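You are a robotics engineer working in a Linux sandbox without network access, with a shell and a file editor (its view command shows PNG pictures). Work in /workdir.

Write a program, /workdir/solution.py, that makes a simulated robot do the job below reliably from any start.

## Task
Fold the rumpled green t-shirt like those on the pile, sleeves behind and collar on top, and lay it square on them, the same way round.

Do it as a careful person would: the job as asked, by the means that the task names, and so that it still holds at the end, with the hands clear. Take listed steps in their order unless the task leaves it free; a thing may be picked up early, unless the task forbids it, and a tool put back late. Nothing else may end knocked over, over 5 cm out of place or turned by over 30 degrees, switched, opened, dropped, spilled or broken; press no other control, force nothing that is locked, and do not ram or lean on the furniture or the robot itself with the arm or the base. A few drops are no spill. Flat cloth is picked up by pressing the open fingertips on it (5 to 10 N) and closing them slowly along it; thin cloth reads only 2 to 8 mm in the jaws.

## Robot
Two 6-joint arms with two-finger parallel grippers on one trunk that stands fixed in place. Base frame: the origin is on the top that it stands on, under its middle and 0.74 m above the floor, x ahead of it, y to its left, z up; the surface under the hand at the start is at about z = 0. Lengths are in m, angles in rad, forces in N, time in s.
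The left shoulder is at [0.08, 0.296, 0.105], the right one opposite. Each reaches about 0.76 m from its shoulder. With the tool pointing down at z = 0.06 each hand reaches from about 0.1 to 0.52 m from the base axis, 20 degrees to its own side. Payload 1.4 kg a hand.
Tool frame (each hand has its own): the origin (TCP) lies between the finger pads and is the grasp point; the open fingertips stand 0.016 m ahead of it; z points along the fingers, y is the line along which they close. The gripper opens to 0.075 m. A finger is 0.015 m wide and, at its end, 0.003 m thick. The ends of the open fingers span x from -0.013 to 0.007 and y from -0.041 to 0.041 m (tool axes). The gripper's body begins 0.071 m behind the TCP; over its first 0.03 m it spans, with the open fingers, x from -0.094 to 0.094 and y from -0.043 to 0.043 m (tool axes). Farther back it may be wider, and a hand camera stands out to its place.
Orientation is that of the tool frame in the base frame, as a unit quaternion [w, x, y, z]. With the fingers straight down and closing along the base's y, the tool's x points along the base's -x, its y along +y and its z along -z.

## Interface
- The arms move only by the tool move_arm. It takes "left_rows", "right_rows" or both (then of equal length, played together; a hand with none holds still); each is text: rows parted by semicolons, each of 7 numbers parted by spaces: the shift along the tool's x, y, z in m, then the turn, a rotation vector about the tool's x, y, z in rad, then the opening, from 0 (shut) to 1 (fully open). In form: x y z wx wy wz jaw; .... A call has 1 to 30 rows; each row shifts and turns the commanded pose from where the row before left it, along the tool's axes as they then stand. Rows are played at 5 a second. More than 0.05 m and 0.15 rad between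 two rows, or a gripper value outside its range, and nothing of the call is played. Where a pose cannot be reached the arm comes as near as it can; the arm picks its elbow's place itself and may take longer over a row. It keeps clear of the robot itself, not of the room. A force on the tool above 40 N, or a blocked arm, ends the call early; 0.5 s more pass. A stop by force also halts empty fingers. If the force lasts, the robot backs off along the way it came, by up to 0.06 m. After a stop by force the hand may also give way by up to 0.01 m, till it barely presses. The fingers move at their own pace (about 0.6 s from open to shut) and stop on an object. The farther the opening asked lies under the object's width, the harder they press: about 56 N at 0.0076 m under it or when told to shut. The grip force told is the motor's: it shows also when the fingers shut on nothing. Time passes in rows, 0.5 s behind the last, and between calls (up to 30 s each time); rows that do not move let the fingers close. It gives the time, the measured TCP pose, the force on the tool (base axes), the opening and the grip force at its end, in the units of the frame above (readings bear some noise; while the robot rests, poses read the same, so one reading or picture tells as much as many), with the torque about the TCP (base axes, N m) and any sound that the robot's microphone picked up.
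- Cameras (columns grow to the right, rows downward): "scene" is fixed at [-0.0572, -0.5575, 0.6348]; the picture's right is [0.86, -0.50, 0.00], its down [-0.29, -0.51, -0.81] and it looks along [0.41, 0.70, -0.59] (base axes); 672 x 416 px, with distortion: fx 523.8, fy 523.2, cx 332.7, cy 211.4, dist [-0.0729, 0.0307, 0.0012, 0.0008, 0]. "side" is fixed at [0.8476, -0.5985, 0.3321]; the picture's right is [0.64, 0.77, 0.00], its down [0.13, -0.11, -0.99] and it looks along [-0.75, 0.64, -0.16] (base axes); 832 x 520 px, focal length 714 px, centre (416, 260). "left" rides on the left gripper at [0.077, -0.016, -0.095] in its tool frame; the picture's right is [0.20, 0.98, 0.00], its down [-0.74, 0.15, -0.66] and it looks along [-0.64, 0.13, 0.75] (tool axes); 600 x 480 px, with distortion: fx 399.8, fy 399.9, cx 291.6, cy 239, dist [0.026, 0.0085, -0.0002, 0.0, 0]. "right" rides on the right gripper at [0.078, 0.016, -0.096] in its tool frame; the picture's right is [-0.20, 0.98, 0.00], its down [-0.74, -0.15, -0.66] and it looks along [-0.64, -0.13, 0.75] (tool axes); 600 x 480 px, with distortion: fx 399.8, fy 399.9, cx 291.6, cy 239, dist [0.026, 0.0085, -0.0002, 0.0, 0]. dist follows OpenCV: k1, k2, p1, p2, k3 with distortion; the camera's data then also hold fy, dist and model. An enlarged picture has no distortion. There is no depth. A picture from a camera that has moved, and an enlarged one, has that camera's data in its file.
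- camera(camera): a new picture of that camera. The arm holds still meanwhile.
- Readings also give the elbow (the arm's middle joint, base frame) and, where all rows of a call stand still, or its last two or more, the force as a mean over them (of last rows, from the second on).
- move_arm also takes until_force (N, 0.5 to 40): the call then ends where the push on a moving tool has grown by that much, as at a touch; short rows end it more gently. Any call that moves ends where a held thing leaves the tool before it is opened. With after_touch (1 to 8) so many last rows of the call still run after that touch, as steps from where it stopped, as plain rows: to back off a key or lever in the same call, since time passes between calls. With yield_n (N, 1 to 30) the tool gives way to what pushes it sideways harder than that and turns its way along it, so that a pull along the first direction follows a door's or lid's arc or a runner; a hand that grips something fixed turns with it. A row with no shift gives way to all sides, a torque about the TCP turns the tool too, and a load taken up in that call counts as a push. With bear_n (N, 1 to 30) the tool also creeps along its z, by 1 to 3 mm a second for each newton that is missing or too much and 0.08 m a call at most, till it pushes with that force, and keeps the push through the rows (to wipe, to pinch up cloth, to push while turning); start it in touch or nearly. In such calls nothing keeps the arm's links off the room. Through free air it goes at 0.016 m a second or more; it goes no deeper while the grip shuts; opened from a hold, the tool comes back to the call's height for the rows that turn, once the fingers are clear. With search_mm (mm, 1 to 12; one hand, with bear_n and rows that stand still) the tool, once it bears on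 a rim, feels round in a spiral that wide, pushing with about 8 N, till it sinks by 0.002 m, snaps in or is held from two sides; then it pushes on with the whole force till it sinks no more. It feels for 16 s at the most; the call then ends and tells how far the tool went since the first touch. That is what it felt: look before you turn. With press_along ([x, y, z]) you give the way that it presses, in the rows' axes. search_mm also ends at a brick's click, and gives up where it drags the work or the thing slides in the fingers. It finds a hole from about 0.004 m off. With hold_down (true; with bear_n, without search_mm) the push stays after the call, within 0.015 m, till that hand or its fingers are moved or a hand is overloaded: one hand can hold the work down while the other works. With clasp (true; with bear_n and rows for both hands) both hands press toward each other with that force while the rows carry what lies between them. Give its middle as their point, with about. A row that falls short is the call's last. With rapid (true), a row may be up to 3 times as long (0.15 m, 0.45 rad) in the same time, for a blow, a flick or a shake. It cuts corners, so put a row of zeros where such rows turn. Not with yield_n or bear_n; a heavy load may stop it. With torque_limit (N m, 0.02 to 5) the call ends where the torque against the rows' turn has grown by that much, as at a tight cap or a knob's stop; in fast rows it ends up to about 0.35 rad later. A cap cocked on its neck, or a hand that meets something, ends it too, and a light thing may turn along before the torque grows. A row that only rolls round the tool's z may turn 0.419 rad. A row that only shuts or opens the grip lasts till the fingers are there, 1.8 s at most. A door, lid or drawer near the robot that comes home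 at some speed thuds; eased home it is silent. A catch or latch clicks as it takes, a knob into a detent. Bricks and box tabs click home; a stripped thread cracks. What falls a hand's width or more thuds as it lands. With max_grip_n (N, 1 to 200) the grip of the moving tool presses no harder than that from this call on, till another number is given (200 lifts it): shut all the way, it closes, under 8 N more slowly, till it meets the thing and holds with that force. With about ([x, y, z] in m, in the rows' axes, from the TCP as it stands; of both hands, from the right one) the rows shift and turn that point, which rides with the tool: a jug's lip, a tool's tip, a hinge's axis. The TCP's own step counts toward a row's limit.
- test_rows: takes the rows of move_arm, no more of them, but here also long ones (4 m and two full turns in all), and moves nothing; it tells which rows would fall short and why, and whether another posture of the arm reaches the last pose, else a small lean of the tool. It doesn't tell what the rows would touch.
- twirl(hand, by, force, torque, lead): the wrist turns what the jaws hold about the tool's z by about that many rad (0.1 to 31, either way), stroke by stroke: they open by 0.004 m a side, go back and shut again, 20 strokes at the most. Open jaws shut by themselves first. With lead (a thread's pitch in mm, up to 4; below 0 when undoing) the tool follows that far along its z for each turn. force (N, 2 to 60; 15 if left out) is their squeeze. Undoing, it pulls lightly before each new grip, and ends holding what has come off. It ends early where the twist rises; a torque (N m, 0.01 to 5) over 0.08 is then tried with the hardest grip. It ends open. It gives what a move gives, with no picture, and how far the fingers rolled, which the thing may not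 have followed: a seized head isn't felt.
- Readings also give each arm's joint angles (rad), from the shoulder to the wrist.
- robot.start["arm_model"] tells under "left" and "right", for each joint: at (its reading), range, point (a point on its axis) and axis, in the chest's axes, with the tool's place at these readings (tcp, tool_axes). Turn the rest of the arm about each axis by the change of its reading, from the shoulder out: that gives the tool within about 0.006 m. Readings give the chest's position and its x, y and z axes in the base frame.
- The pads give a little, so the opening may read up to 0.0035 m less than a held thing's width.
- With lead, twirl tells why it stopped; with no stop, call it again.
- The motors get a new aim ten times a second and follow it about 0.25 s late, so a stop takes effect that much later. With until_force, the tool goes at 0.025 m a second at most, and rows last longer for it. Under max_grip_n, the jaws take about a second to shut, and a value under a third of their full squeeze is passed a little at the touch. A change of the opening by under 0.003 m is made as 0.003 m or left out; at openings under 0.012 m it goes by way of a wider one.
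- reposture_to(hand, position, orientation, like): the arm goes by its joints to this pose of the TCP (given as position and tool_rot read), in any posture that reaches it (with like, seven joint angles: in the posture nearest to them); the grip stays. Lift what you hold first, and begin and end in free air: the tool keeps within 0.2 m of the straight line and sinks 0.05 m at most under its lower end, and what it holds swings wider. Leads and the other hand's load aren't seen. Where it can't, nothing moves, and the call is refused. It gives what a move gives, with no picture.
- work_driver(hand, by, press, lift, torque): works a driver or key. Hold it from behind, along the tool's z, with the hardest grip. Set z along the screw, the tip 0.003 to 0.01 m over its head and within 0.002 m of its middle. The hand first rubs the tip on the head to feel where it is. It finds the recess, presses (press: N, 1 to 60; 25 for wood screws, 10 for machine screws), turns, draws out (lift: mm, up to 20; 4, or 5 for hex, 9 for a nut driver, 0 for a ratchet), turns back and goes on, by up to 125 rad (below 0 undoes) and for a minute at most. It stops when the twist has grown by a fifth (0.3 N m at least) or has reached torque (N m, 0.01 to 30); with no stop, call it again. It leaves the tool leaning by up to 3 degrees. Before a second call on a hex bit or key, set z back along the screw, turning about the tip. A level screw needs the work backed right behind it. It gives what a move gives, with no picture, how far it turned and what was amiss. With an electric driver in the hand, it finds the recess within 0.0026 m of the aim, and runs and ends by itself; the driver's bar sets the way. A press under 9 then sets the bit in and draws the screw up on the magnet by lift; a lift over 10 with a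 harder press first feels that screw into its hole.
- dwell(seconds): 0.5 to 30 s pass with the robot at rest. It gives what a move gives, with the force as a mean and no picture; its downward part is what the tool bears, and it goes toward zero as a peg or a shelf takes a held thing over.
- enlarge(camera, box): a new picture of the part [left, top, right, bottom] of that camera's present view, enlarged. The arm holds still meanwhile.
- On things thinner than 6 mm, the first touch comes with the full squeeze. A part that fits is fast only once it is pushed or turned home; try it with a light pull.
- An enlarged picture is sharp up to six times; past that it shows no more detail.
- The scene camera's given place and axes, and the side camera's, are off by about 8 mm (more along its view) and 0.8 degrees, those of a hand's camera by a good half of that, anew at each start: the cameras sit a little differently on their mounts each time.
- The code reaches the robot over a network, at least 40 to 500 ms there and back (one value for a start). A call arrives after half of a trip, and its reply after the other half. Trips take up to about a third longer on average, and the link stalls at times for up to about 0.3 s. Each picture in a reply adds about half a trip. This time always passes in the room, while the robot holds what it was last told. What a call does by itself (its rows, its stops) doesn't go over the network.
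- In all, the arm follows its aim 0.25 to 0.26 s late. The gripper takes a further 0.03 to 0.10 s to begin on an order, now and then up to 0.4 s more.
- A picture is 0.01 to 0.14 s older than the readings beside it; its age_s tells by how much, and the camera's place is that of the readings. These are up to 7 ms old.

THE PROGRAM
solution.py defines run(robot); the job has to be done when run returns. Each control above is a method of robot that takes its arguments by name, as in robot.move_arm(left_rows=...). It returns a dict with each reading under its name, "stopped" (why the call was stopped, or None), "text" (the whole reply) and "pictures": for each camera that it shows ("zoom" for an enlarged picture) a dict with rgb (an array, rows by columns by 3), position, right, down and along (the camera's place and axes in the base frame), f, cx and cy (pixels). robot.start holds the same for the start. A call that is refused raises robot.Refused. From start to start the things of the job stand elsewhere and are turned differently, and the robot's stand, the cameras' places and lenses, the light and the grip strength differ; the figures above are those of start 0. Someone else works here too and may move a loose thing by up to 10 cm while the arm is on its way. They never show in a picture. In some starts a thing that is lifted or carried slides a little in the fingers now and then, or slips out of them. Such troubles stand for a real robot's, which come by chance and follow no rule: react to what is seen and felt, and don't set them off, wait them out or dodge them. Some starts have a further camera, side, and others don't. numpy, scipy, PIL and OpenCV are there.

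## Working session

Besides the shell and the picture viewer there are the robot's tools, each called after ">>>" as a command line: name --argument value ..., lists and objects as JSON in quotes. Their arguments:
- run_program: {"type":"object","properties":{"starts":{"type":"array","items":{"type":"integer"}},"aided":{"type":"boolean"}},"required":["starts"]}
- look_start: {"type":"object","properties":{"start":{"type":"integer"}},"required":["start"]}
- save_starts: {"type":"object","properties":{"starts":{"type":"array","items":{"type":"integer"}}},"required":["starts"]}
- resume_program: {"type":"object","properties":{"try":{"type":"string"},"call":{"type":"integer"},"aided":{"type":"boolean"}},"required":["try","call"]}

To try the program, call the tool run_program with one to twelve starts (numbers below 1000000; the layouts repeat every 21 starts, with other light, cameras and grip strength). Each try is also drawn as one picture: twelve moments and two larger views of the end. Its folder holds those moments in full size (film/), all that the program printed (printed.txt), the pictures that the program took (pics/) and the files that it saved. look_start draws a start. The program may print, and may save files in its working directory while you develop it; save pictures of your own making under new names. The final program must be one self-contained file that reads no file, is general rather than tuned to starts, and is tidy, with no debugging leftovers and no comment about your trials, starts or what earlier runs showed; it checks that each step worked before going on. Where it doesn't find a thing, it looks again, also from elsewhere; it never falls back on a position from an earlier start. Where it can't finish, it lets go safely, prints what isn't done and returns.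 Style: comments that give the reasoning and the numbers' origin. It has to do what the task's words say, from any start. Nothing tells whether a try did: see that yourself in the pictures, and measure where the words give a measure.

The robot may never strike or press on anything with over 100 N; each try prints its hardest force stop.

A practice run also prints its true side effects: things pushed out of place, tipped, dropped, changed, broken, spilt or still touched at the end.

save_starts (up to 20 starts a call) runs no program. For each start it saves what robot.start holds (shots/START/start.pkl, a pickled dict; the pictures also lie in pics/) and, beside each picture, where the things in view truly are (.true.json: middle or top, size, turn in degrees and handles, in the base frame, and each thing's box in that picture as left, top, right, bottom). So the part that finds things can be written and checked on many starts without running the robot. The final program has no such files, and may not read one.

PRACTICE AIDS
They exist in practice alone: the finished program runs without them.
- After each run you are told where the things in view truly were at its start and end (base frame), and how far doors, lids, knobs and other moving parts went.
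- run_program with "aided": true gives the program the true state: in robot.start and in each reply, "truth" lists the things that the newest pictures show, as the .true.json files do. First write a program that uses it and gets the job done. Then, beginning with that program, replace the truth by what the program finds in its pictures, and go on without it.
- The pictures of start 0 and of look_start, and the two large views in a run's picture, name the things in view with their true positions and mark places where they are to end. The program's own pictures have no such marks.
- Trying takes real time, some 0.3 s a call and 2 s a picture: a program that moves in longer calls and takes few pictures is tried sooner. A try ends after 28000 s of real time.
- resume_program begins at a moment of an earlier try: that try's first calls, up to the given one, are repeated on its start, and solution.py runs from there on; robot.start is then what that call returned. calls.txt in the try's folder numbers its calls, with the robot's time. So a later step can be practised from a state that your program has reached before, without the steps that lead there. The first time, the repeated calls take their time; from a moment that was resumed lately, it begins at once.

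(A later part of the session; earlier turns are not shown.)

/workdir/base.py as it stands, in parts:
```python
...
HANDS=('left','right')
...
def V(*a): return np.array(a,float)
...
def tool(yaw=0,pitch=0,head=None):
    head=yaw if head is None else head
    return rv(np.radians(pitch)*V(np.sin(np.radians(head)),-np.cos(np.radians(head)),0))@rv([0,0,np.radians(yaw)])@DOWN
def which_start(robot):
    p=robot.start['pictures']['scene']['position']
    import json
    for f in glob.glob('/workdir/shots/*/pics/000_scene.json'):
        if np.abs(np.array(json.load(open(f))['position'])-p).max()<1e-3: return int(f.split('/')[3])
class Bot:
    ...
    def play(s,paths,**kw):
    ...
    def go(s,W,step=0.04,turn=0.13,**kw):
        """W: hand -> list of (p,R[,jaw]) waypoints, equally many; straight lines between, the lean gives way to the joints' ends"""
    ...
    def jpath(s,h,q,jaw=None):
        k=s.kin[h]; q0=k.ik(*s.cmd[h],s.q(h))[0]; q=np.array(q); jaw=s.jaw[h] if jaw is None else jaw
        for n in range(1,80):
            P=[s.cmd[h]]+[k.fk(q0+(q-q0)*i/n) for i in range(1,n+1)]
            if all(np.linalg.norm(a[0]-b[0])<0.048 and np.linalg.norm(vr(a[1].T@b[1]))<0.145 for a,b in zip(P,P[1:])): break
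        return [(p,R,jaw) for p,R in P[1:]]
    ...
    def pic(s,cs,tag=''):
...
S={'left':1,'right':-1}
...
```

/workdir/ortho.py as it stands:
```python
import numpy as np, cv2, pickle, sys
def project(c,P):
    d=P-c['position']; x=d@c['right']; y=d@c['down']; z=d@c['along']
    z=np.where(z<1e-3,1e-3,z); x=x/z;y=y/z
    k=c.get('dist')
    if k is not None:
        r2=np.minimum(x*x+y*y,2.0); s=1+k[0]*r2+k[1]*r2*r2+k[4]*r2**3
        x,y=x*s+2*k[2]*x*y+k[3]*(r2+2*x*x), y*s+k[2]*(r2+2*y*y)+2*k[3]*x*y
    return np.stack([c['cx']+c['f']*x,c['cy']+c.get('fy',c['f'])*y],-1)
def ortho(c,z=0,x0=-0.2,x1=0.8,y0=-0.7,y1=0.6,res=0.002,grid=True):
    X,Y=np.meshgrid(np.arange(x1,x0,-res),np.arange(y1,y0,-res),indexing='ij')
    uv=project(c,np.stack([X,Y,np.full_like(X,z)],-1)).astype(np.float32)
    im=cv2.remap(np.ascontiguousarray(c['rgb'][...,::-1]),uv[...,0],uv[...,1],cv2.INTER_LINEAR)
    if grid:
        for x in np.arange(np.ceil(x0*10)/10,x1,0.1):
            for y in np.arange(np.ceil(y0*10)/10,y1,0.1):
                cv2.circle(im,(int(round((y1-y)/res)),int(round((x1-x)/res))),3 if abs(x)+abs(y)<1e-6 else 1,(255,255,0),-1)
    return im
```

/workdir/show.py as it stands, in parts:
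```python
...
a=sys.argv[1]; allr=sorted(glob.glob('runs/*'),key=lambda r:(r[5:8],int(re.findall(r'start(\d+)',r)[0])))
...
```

View /workdir/v/a.png

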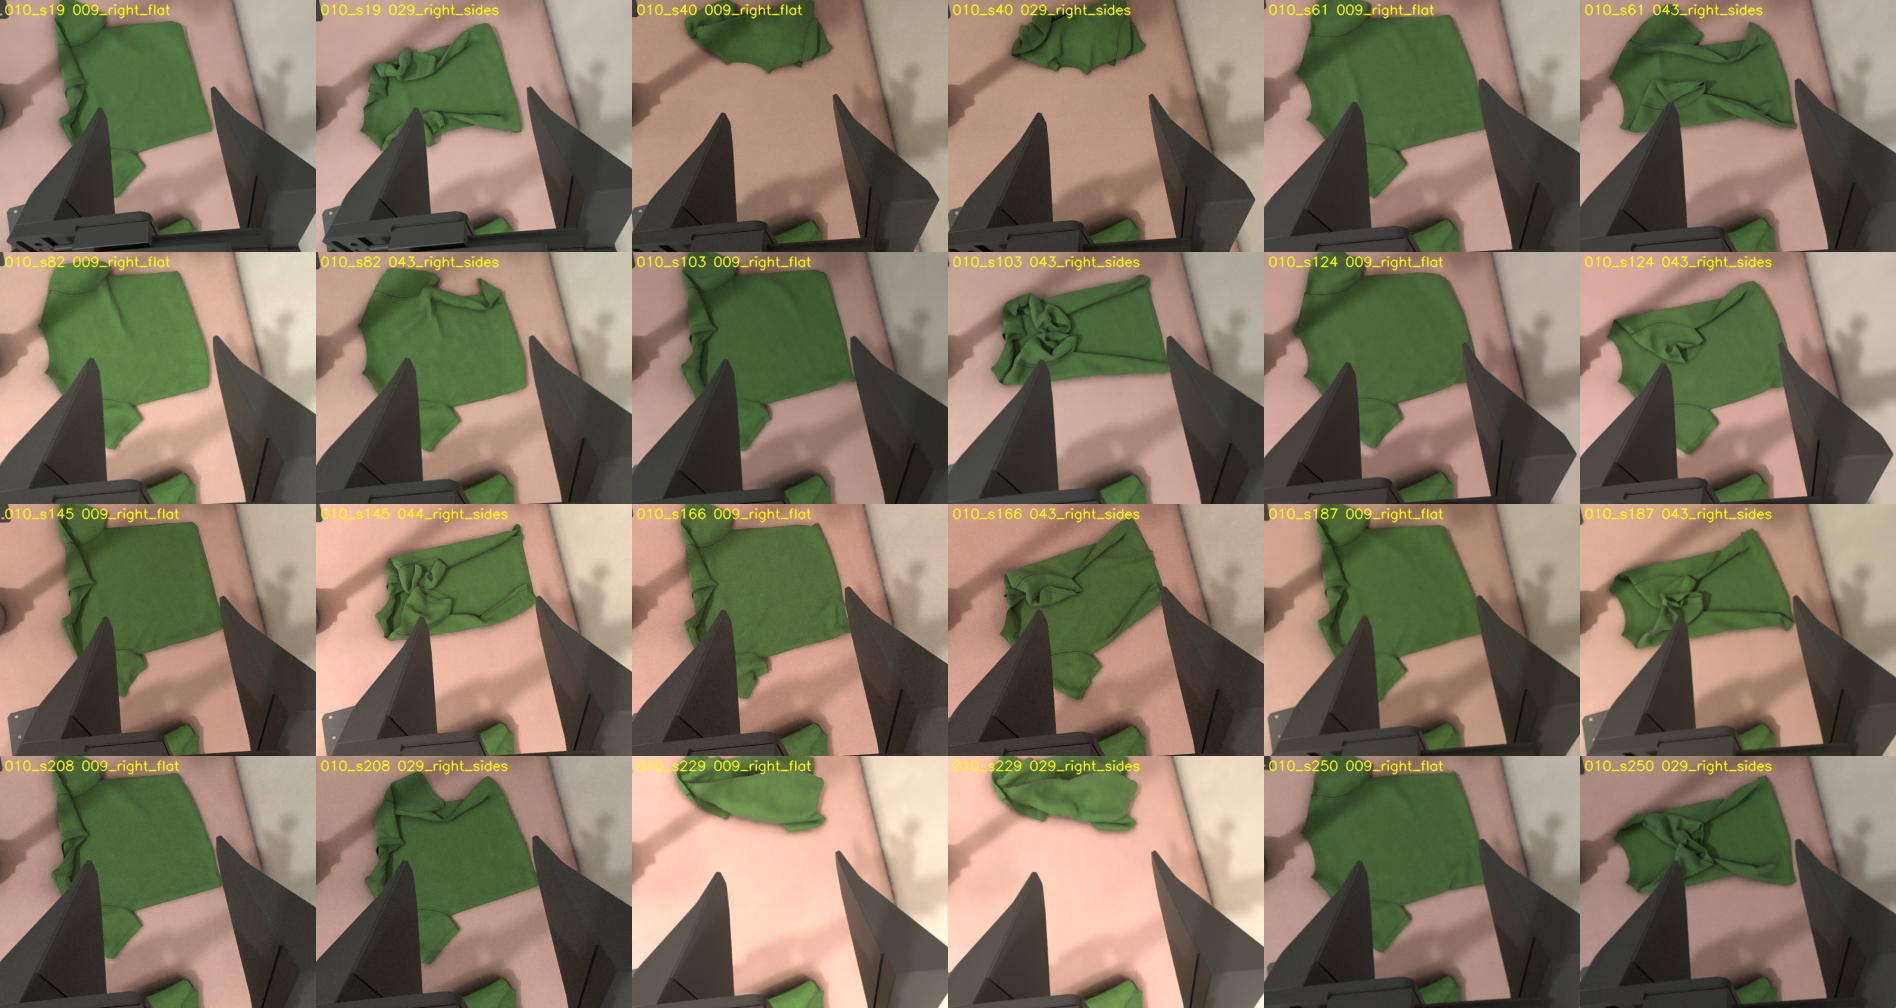

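```bash
cd /workdir
cat > e7.py <<'E'
def run(robot):
    b=Bot(robot); k=which_start(robot); rng=np.random.default_rng(k)
    PK={'left':[-0.3,-0.6,1.6,1.4,1.4,0.6],'right':[-0.5,-0.3,2.2,0.7,1.5,0.0]}
    for h in HANDS:
        o='left' if h=='right' else 'right'; s=S[h]
        b.play({o:b.jpath(o,PK[o])})
        for q in ([0.22,-0.4,1.42,1.44,0.85,1.95],[0.1,-0.8,1.75,1.44,0.8,1.9],[0.35,-0.1,1.15,1.44,0.95,1.9],[1.25,-0.6,1.75,1.44,2.3,-1.95],[1.2,0.1,1.25,1.44,2.3,-1.95],[0.8,-0.4,1.76,1.45,1.2,0.6]):
            b.play({h:b.jpath(h,q)}); b.pic(h,'high')
        for p,yaw,pit in (((0.22,0.15,0.16),-50,0),((0.3,0.17,0.15),-90,0),((0.22,0.05,0.15),-10,0),((0.2,0.0,0.13),20,10),((0.33,0.1,0.09),-100,10),((0.3,0.1,0.09),-30,-10)):
            b.go({h:[(V(p[0],s*p[1],p[2]),tool(s*yaw,pit))]}); b.pic(h,'low')
        if h=='right':
            for p,yaw in (((0.3,-0.3,0.17),0),((0.28,-0.25,0.17),-45),((0.25,-0.3,0.17),-85)):
                b.go({h:[(V(*p),tool(yaw,0))]}); b.pic(h,'pile')
        b.play({h:b.jpath(h,PK[h])})
    b.pic('scene','parked')
    for h in HANDS:
        b.play({h:b.jpath(h,[0,0.2,1.3,1.3,1.57,0],0)}); b.pic(h+' scene','shut')
E
cat base.py e7.py > solution.py
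```

```text
(no output)
```

>>> run_program --starts '[0,2,4,6,9,14,15,19]' --aided true

```text
start 0: the program ran to its end; ended at 98 s after 67 calls; force stops 1, the hardest at 40 N; side effects: none; picture: runs/011_start0/film.png
truly, at the start (base frame, m): green t-shirt middle [0.252, 0.024, 0.009], its own corners (two of the hem, then the upper outer ends) [[0.054, 0.009, 0.002], [0.245, -0.136, 0.002], [0.403, -0.12, 0.002], [0.18, 0.248, 0.003]], the middle of its top edge [0.404, 0.105, 0.002], 64% lying open; folded green t-shirt middle [0.506, -0.296, 0.031], turned -44.0 degrees; folded green t-shirt middle [0.519, -0.294, 0.01], turned -46.0 degrees
truly, at the end (base frame, m): green t-shirt middle [0.252, 0.024, 0.009], its own corners (two of the hem, then the upper outer ends) [[0.054, 0.009, 0.002], [0.245, -0.136, 0.002], [0.403, -0.12, 0.002], [0.18, 0.248, 0.003]], the middle of its top edge [0.404, 0.105, 0.002], 64% lying open; folded green t-shirt middle [0.506, -0.296, 0.031], turned -44.0 degrees; folded green t-shirt middle [0.519, -0.294, 0.01], turned -46.0 degrees

start 2: the program ran to its end; ended at 100 s after 67 calls; force stops 0; side effects: none; picture: runs/011_start2/film.png
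truly, at the start (base frame, m): green t-shirt middle [0.291, -0.058, 0.009], its own corners (two of the hem, then the upper outer ends) [[0.174, 0.104, 0.002], [0.151, -0.135, 0.002], [0.247, -0.262, 0.002], [0.444, 0.121, 0.003]], the middle of its top edge [0.44, -0.145, 0.002], 63% lying open; folded green t-shirt middle [0.248, -0.467, 0.031], turned -89.0 degrees; folded green t-shirt middle [0.259, -0.474, 0.01], turned -91.0 degrees
truly, at the end (base frame, m): green t-shirt middle [0.291, -0.058, 0.009], its own corners (two of the hem, then the upper outer ends) [[0.174, 0.104, 0.002], [0.151, -0.135, 0.002], [0.247, -0.262, 0.002], [0.444, 0.121, 0.003]], the middle of its top edge [0.44, -0.145, 0.002], 63% lying open; folded green t-shirt middle [0.248, -0.467, 0.031], turned -89.0 degrees; folded green t-shirt middle [0.259, -0.474, 0.01], turned -91.0 degrees

start 4: the program ran to its end; ended at 93 s after 67 calls; force stops 1, the hardest at 40 N; side effects: none; picture: runs/011_start4/film.png
truly, at the start (base frame, m): green t-shirt middle [0.243, 0.03, 0.009], its own corners (two of the hem, then the upper outer ends) [[0.047, 0.069, 0.002], [0.193, -0.122, 0.002], [0.349, -0.15, 0.002], [0.233, 0.265, 0.003]], the middle of its top edge [0.41, 0.068, 0.002], 63% lying open; folded green t-shirt middle [0.541, -0.331, 0.031], turned -44.0 degrees; folded green t-shirt middle [0.554, -0.329, 0.01], turned -46.0 degrees
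truly, at the end (base frame, m): green t-shirt middle [0.243, 0.03, 0.009], its own corners (two of the hem, then the upper outer ends) [[0.047, 0.069, 0.002], [0.193, -0.122, 0.002], [0.349, -0.15, 0.002], [0.233, 0.265, 0.003]], the middle of its top edge [0.41, 0.068, 0.002], 63% lying open; folded green t-shirt middle [0.541, -0.331, 0.031], turned -44.0 degrees; folded green t-shirt middle [0.554, -0.329, 0.01], turned -46.0 degrees

start 6: the program ran to its end; ended at 114 s after 67 calls; force stops 1, the hardest at 40 N; side effects: none; picture: runs/011_start6/film.png
truly, at the start (base frame, m): green t-shirt middle [0.289, 0.022, 0.009], its own corners (two of the hem, then the upper outer ends) [[0.09, 0.015, 0.002], [0.275, -0.137, 0.002], [0.434, -0.128, 0.002], [0.226, 0.249, 0.003]], the middle of its top edge [0.444, 0.097, 0.002], 64% lying open; folded green t-shirt middle [0.506, -0.296, 0.031], turned -44.0 degrees; folded green t-shirt middle [0.519, -0.294, 0.01], turned -46.0 degrees
truly, at the end (base frame, m): green t-shirt middle [0.289, 0.022, 0.009], its own corners (two of the hem, then the upper outer ends) [[0.09, 0.015, 0.002], [0.275, -0.137, 0.002], [0.434, -0.128, 0.002], [0.226, 0.249, 0.003]], the middle of its top edge [0.444, 0.097, 0.002], 64% lying open; folded green t-shirt middle [0.506, -0.296, 0.031], turned -44.0 degrees

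start 9: the program ran to its end; ended at 105 s after 67 calls; force stops 0; side effects: none; picture: runs/011_start9/film.png
truly, at the start (base frame, m): green t-shirt middle [0.221, -0.092, 0.009], its own corners (two of the hem, then the upper outer ends) [[0.087, 0.056, 0.002], [0.09, -0.184, 0.002], [0.199, -0.3, 0.002], [0.354, 0.102, 0.003]], the middle of its top edge [0.378, -0.162, 0.002], 64% lying open; folded green t-shirt middle [0.198, -0.517, 0.031], turned -89.0 degrees; folded green t-shirt middle [0.209, -0.524, 0.01], turned -91.0 degrees
truly, at the end (base frame, m): green t-shirt middle [0.221, -0.092, 0.009], its own corners (two of the hem, then the upper outer ends) [[0.087, 0.056, 0.002], [0.09, -0.184, 0.002], [0.199, -0.3, 0.002], [0.354, 0.102, 0.003]], the middle of its top edge [0.378, -0.162, 0.002], 64% lying open; folded green t-shirt middle [0.198, -0.517, 0.031], turned -89.0 degrees; folded green t-shirt middle [0.209, -0.524, 0.01], turned -91.0 degrees

start 14: the program ran to its end; ended at 124 s after 67 calls; force stops 1, the hardest at 40 N; side effects: none; picture: runs/011_start14/film.png
truly, at the start (base frame, m): green t-shirt middle [0.235, 0.057, 0.009], its own corners (two of the hem, then the upper outer ends) [[0.039, 0.095, 0.002], [0.186, -0.095, 0.002], [0.343, -0.122, 0.002], [0.224, 0.293, 0.003]], the middle of its top edge [0.403, 0.096, 0.002], 63% lying open; folded green t-shirt middle [0.506, -0.296, 0.031], turned -44.0 degrees; folded green t-shirt middle [0.519, -0.294, 0.01], turned -46.0 degrees
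truly, at the end (base frame, m): green t-shirt middle [0.235, 0.057, 0.009], its own corners (two of the hem, then the upper outer ends) [[0.039, 0.095, 0.002], [0.186, -0.095, 0.002], [0.343, -0.122, 0.002], [0.224, 0.293, 0.003]], the middle of its top edge [0.403, 0.096, 0.002], 63% lying open; folded green t-shirt middle [0.506, -0.296, 0.031], turned -44.0 degrees; folded green t-shirt middle [0.519, -0.294, 0.01], turned -46.0 degrees

start 15: the program ran to its end; ended at 90 s after 67 calls; force stops 0; side effects: none; picture: runs/011_start15/film.png
truly, at the start (base frame, m): green t-shirt middle [0.265, 0.02, 0.009], its own corners (two of the hem, then the upper outer ends) [[0.066, 0.007, 0.002], [0.256, -0.14, 0.002], [0.415, -0.126, 0.002], [0.195, 0.245, 0.003]], the middle of its top edge [0.418, 0.099, 0.002], 64% lying open; folded green t-shirt middle [0.506, -0.296, 0.031], turned -44.0 degrees; folded green t-shirt middle [0.519, -0.294, 0.01], turned -46.0 degrees
truly, at the end (base frame, m): green t-shirt middle [0.265, 0.02, 0.009], its own corners (two of the hem, then the upper outer ends) [[0.066, 0.007, 0.002], [0.256, -0.14, 0.002], [0.415, -0.126, 0.002], [0.195, 0.245, 0.003]], the middle of its top edge [0.418, 0.099, 0.002], 64% lying open; folded green t-shirt middle [0.506, -0.296, 0.031], turned -44.0 degrees; folded green t-shirt middle [0.519, -0.294, 0.01], turned -46.0 degrees

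start 19: the program ran to its end; ended at 95 s after 67 calls; force stops 0; side effects: none; picture: runs/011_start19/film.png
truly, at the start (base frame, m): green t-shirt middle [0.3, 0.038, 0.009], its own corners (two of the hem, then the upper outer ends) [[0.129, 0.14, 0.002], [0.202, -0.089, 0.002], [0.341, -0.167, 0.002], [0.37, 0.263, 0.003]], the middle of its top edge [0.471, 0.017, 0.002], 64% lying open; folded green t-shirt middle [0.298, -0.417, 0.031], turned -89.0 degrees; folded green t-shirt middle [0.309, -0.424, 0.01], turned -91.0 degrees
truly, at the end (base frame, m): green t-shirt middle [0.3, 0.038, 0.009], its own corners (two of the hem, then the upper outer ends) [[0.129, 0.14, 0.002], [0.202, -0.089, 0.002], [0.341, -0.167, 0.002], [0.37, 0.263, 0.003]], the middle of its top edge [0.471, 0.017, 0.002], 64% lying open; folded green t-shirt middle [0.298, -0.417, 0.031], turned -89.0 degrees
```

```bash
cd /workdir; R=$(ls -d runs/* | tail -1 | cut -c6-8); python3 show.py ${R}_start0 r '' 7 1900; grep -h '>>' runs/${R}*/log.txt | cut -c1-150 | sort | uniq -c
```

```text
['runs/011_start0'] 32
      2      >> stops so far: 1
      8      >> stops so far: 1, the hardest at 40 N
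      1      >> the left forearm leant on something, up to 30 N
```

View /workdir/v/a.png

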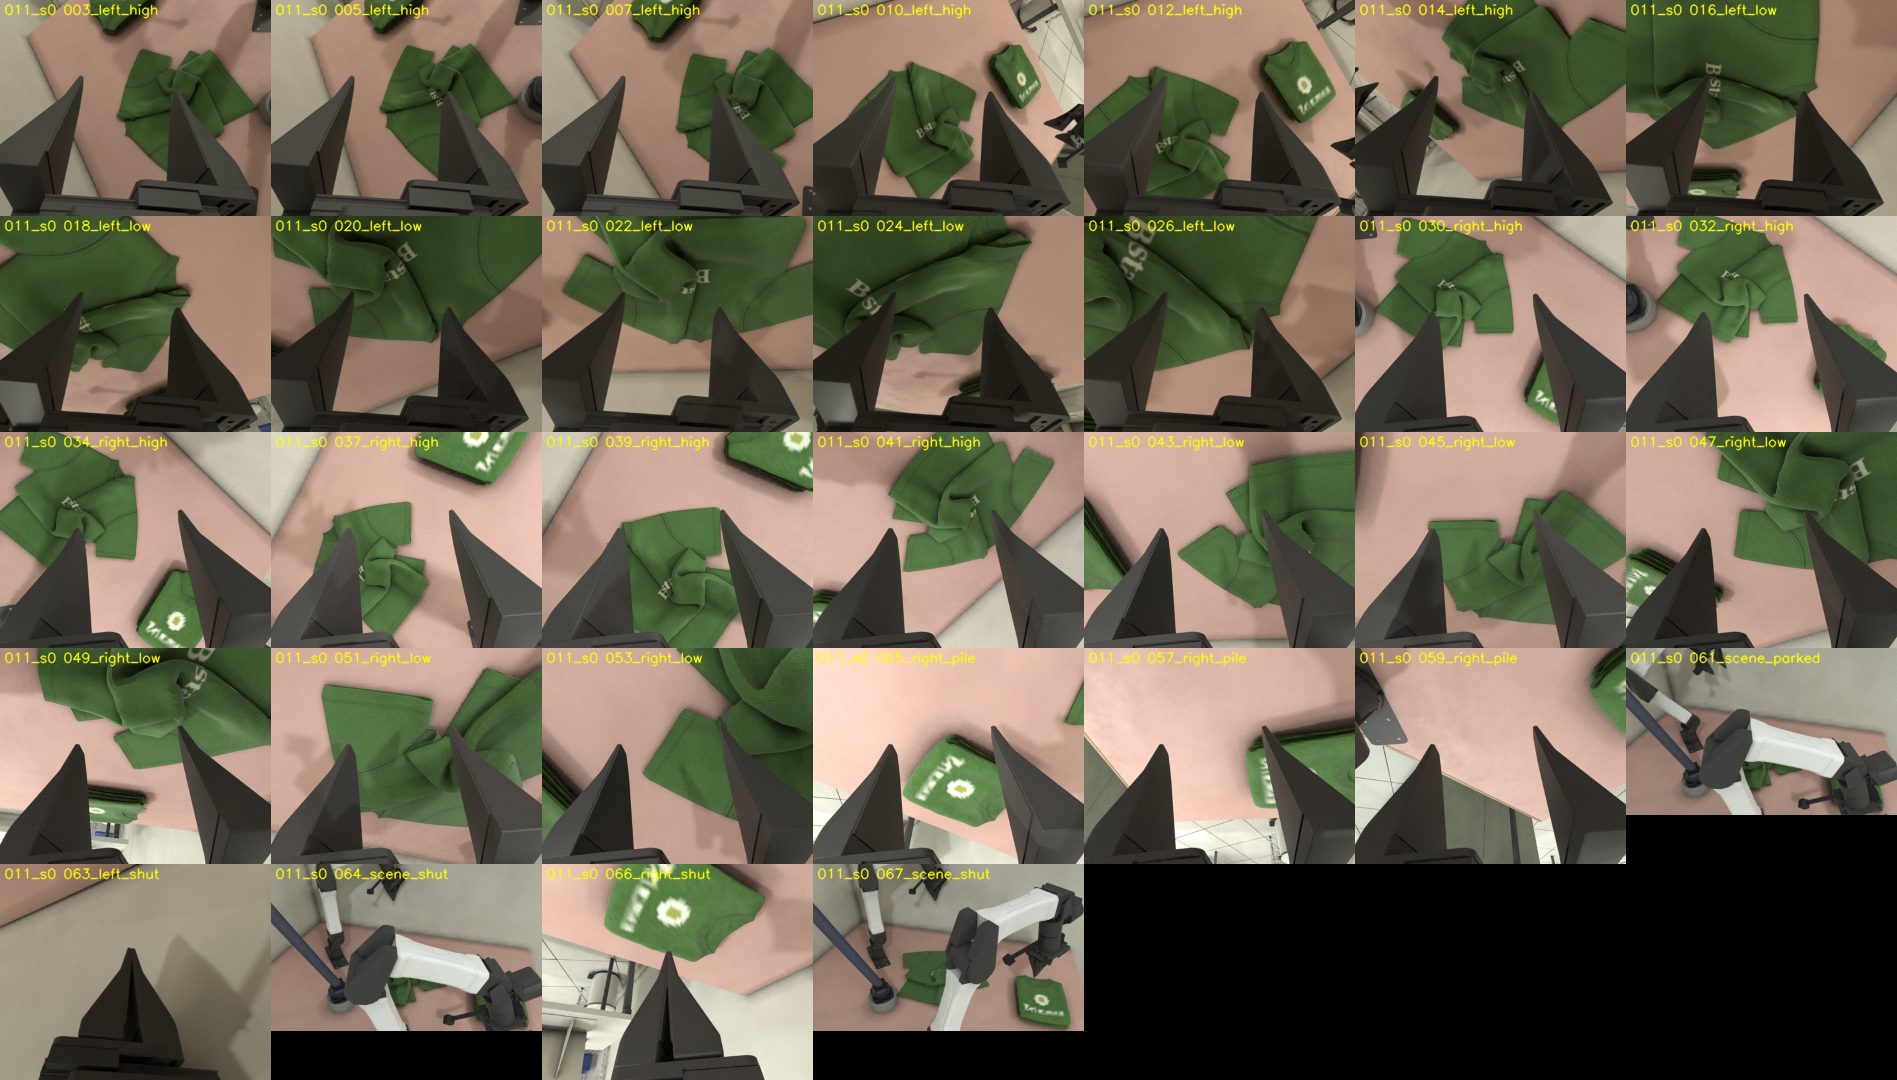

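```bash
cd /workdir; ls; cat base.py
```

```text
base.py
e1.py
e2.py
e3.py
e4.py
e5.py
e6.py
e7.py
kin.py
meas.py
ortho.py
pics
runs
sheet.py
shots
show.py
solution.py
start0
v
views.py
import time, pickle, glob
import numpy as np, cv2
from scipy.spatial.transform import Rotation as Rot
HANDS=('left','right')
say=print
_LOG=[]
def print(*a):
    if not _LOG: _LOG.append(open('log.txt','w'))
    say(*a,file=_LOG[0],flush=True)
def rv(v): return cv2.Rodrigues(np.array(v,float))[0]
def vr(R): return Rot.from_matrix(R).as_rotvec()
def quat(q): return Rot.from_quat([q[1],q[2],q[3],q[0]]).as_matrix()
DOWN=np.diag([-1,1,-1.]); Z=np.array([0,0,1.])
def V(*a): return np.array(a,float)
class Kin:
    def __init__(s,m,chest):
        k=[0,1,3,4,5,6]
        s.at=np.array(m['at'])[k]; s.rng=np.array(m['range'])[k]
        s.pt=np.array(m['point'])[k]+chest; s.ax=np.array(m['axis'])[k]; s.ax/=np.linalg.norm(s.ax,axis=1)[:,None]
        s.tcp=np.array(m['tcp'])+chest; s.R0=Rot.from_matrix(np.array(m['tool_axes']).T).as_matrix()
        s.lo=s.rng[:,0]+0.06; s.hi=s.rng[:,1]-0.06
    def fk(s,q,full=False):
        R=np.eye(3); t=np.zeros(3); P=[];A=[]
        for i in range(6):
            P.append(R@s.pt[i]+t); A.append(R@s.ax[i])
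            r=rv(s.ax[i]*(q[i]-s.at[i]))
            t=R@(s.pt[i]-r@s.pt[i])+t; R=R@r
        p=R@s.tcp+t; Rt=R@s.R0
        return (p,Rt,np.array(P),np.array(A)) if full else (p,Rt)
    def ik(s,p,R,q=None,it=40,w=0.02):
        q=np.clip(s.at if q is None else q,s.lo,s.hi)
        for _ in range(it):
            pc,Rc,P,A=s.fk(q,True)
            e=np.r_[p-pc,w*vr(R@Rc.T)]
            J=np.r_[np.cross(A,pc-P).T,w*A.T]
            free=np.ones(6,bool)
            for _ in range(3):
                Jf=J*free; dq=np.linalg.solve(Jf.T@Jf+2e-5*np.eye(6),Jf.T@e)
                blk=((q<=s.lo)&(dq<0))|((q>=s.hi)&(dq>0))
                if not blk.any(): break
                free&=~blk
            m=np.abs(dq).max()
            q=np.clip(q+dq*min(1,0.3/max(m,1e-9)),s.lo,s.hi)
            if m<1e-3: break
        return q,np.linalg.norm(e[:3]),np.degrees(np.linalg.norm(e[3:])/w)
def tool(yaw=0,pitch=0,head=None):
    head=yaw if head is None else head
    return rv(np.radians(pitch)*V(np.sin(np.radians(head)),-np.cos(np.radians(head)),0))@rv([0,0,np.radians(yaw)])@DOWN
def which_start(robot):
    p=robot.start['pictures']['scene']['position']
    import json
    for f in glob.glob('/workdir/shots/*/pics/000_scene.json'):
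        if np.abs(np.array(json.load(open(f))['position'])-p).max()<1e-3: return int(f.split('/')[3])
class Bot:
    def __init__(s,robot):
        s.r=robot; s.last=robot.start; s.n=0
        if 'left_position' not in s.last: s.last=robot.dwell(seconds=0.5); s.n=1
        s.kin={h:Kin(s.model(h),V(0,0,0.1049)) for h in HANDS}
        s.cmd={h:s.pose(h) for h in HANDS}
        s.jaw={h:(lambda g:min(1,g) if g>0.15 else 0)(s.last[h+'_finger_gap']/0.075) for h in HANDS}
    def model(s,h):
        if 'arm_model' in s.r.start: return s.r.start['arm_model'][h]
        return pickle.load(open('/workdir/shots/2/start.pkl','rb'))['arm_model'][h]
    def pose(s,h): return np.array(s.last[h+'_position']),quat(s.last[h+'_tool_rot'])
    def q(s,h): return np.array(s.last[h+'_joint angles'])[[0,1,3,4,5,6]]
    def sync(s,hs=HANDS):
        for h in hs: s.cmd[h]=s.pose(h)
    def play(s,paths,**kw):
        n=max(len(p) for p in paths.values())
        for a in range(0,n,30):
            args={}
            for h,path in paths.items():
                path=(list(path)+[path[-1]]*n)[:n][a:a+30]
                p0,R0=s.cmd[h]; rows=[]
                for p,R,j in path:
                    rows.append(' '.join(f'{x:.5f}' for x in [*(R0.T@(p-p0)),*vr(R0.T@R),j])); p0,R0=p,R
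                args[h+'_rows']=';'.join(rows); s.cmd[h]=(p0,R0); s.jaw[h]=j
            t=time.time()
            s.last=L=s.r.move_arm(**args,**kw); s.n+=1
            print(f"[{s.n}] real {time.time()-t:.0f} clock {L['clock']} rows {len(rows)} {kw or ''} {(L['stopped'] or '')[:70]}")
            for h in paths:
                p,R=s.pose(h)
                print('    ',h[0],p.round(3),'err',((p-s.cmd[h][0])*1000).round(),np.degrees(vr(R@s.cmd[h][1].T)).round(),'F',L[h+'_wrist_force'],'gap',L[h+'_finger_gap'],L[h+'_grasp_force'])
            odd=[l for l in L['text'].split('\n') if not l.startswith(('left_','right_','chest','clock','stopped')) and 'joints allow' not in l]
            for l in odd: print('     >>',l[:300])
            if L['stopped'] or 'out of reach' in L['text'] or 'bear_n' in kw:
                s.sync(paths)
                if 'bear_n' not in kw or L['stopped']: break
        return s.last
    def go(s,W,step=0.04,turn=0.13,**kw):
        """W: hand -> list of (p,R[,jaw]) waypoints, equally many; straight lines between, the lean gives way to the joints' ends"""
        cur={h:(*s.cmd[h],s.jaw[h]) for h in W}; q={h:s.q(h) for h in W}; out={h:[cur[h]] for h in W}; worst={h:[0,0] for h in W}
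        for k in range(len(next(iter(W.values())))):
            nxt={h:(np.array(W[h][k][0],float),cur[h][1] if W[h][k][1] is None else W[h][k][1],W[h][k][2] if len(W[h][k])>2 else cur[h][2]) for h in W}
            n=max(1,int(np.ceil(max(max(np.linalg.norm(nxt[h][0]-cur[h][0])/step,np.linalg.norm(vr(cur[h][1].T@nxt[h][1]))/turn) for h in W))))
            for i in range(1,n+1):
                new={}
                for h in W:
                    p=cur[h][0]+(nxt[h][0]-cur[h][0])*i/n; R=cur[h][1]@rv(vr(cur[h][1].T@nxt[h][1])*i/n)
                    q[h],ep,er=s.kin[h].ik(p,R,q[h]); worst[h]=np.maximum(worst[h],[ep*1000,er])
                    new[h]=(p,R) if er<0.5 else s.kin[h].fk(q[h])
                m=int(np.ceil(max(1,*[max(np.linalg.norm(new[h][0]-out[h][-1][0])/0.049,np.linalg.norm(vr(out[h][-1][1].T@new[h][1]))/0.148) for h in W])))
                for h in W:
                    p0,R0,_=out[h][-1]
                    for j in range(1,m+1): out[h].append((p0+(new[h][0]-p0)*j/m,R0@rv(vr(R0.T@new[h][1])*j/m),cur[h][2]+(nxt[h][2]-cur[h][2])*i/n))
            cur=nxt
        if max(w[1] for w in worst.values())>2: print('   ik gave way (mm,deg)',{h:np.round(w).tolist() for h,w in worst.items()})
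        return s.play({h:o[1:] for h,o in out.items()},**kw)
    def jpath(s,h,q,jaw=None):
        k=s.kin[h]; q0=k.ik(*s.cmd[h],s.q(h))[0]; q=np.array(q); jaw=s.jaw[h] if jaw is None else jaw
        for n in range(1,80):
            P=[s.cmd[h]]+[k.fk(q0+(q-q0)*i/n) for i in range(1,n+1)]
            if all(np.linalg.norm(a[0]-b[0])<0.048 and np.linalg.norm(vr(a[1].T@b[1]))<0.145 for a,b in zip(P,P[1:])): break
        return [(p,R,jaw) for p,R in P[1:]]
    def still(s,hs,jaws,**kw): return s.play({h:[(*s.cmd[h],s.jaw[h] if j is None else j) for j in jaws] for h in hs},**kw)
    def pic(s,cs,tag=''):
        for c in cs.split():
            r=s.r.camera(camera=c); s.n+=1
            if 'truth' in r:
                try:
                    th=shirt_truth(r); s.truth=th
                    line=f"own {th['own_corners']} neck {th.get('neck')} open {th['lies_open']} top {th['top_z']}"
                    if line!=getattr(s,'tl',''): print('      ',tag,line)
                    s.tl=line
                except IndexError: pass
            pickle.dump(dict(r,readings={k:v for k,v in s.last.items() if k not in('pictures','truth')}),open(f'pic_{s.n:03d}_{c}_{tag}.pkl','wb'))
        return r['pictures'][c]
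def shirt_truth(r):
    T=r['truth']; T=T['things'] if isinstance(T,dict) else T
    return [t for t in T if t['name']=='green t-shirt'][0]
QTOP={'left':[0.25,-0.4,1.43,1.44,0.85,1.95],'right':[0.2,-0.4,1.4,1.44,0.85,1.95]}
QPARK={'left':[0.0,-0.6,1.6,1.4,1.4,0.6],'right':[-0.3,-0.6,1.7,1.3,1.5,0.6]}
def pinch(b,hs,force=7):
    j=b.jaw[hs[0]]
    b.still(hs,[j]*3+[j*0.66,j*0.33,0],bear_n=force)
    if b.last['stopped']: b.still(hs,[0])
    b.pic('','') if 0 else None
def pinch(b,hs,force=9):
    j=b.jaw[hs[0]]
    for _ in range(3):
        b.still(hs,[j]*6,bear_n=force)
        if all(b.last[h+'_wrist_force'][2]>force*0.5 for h in hs): break
    b.still(hs,[j/2,0,0])
    if b.last['stopped']: b.still(hs,[0])
    return [b.last[h+'_finger_gap'] for h in hs]
def seq(*ws): return {h:[w[h] for w in ws] for h in ws[0]}
S={'left':1,'right':-1}
def look(b,tag='top'):
    b.play({'left':b.jpath('left',QPARK['left'],1),'right':b.jpath('right',QTOP['right'],1)})
    b.pic('right scene',tag)
def flip(b,t,y0=0.0):
    c=np.array(t['centre']);n=np.array(t['neck']); a=np.arctan2(n[1]-c[1],n[0]-c[0]); A=rv([0,0,a]); c[2]=0
    O=np.array(t['own_corners'])*[1,1,0]
    f=0.47
    NL=c+A@[0.175,0.04,0]; NR=c+A@[0.185,-0.01,0]
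    G={'left':NL+(O[3]-NL)*f-A@[0.005,0,0],'right':NR+(O[2]-NR)*f-A@[0.005,0,0]}
    half=0.138
    a=np.degrees(a); yw=45
    Rg={'left':tool(a-yw,0),'right':tool(a+yw,0)}
    b.go({h:[(G[h]+[0,0,0.08],Rg[h],0.6),(G[h]+[0,0,0.028],Rg[h])] for h in HANDS})
    g=pinch(b,HANDS)
    def W(x,z,pit,hw=half): return {h:(V(x,y0+S[h]*hw,z),tool(-S[h]*yw,pit,0)) for h in HANDS}
    b.go(seq({h:(G[h]+[0,0,0.08],None) for h in HANDS},W(0.35,0.25,30,half),W(0.38,0.49,70),W(0.53,0.49,75)),step=0.045)
    b.go(seq(W(0.55,0.38,65),W(0.40,0.22,45),W(0.23,0.06,15),W(0.18,0.035,5)),step=0.035)
    b.still(HANDS,[0.5])
    b.go({h:[(b.cmd[h][0]+[0,0,0.10],None)] for h in HANDS})
    return g
```

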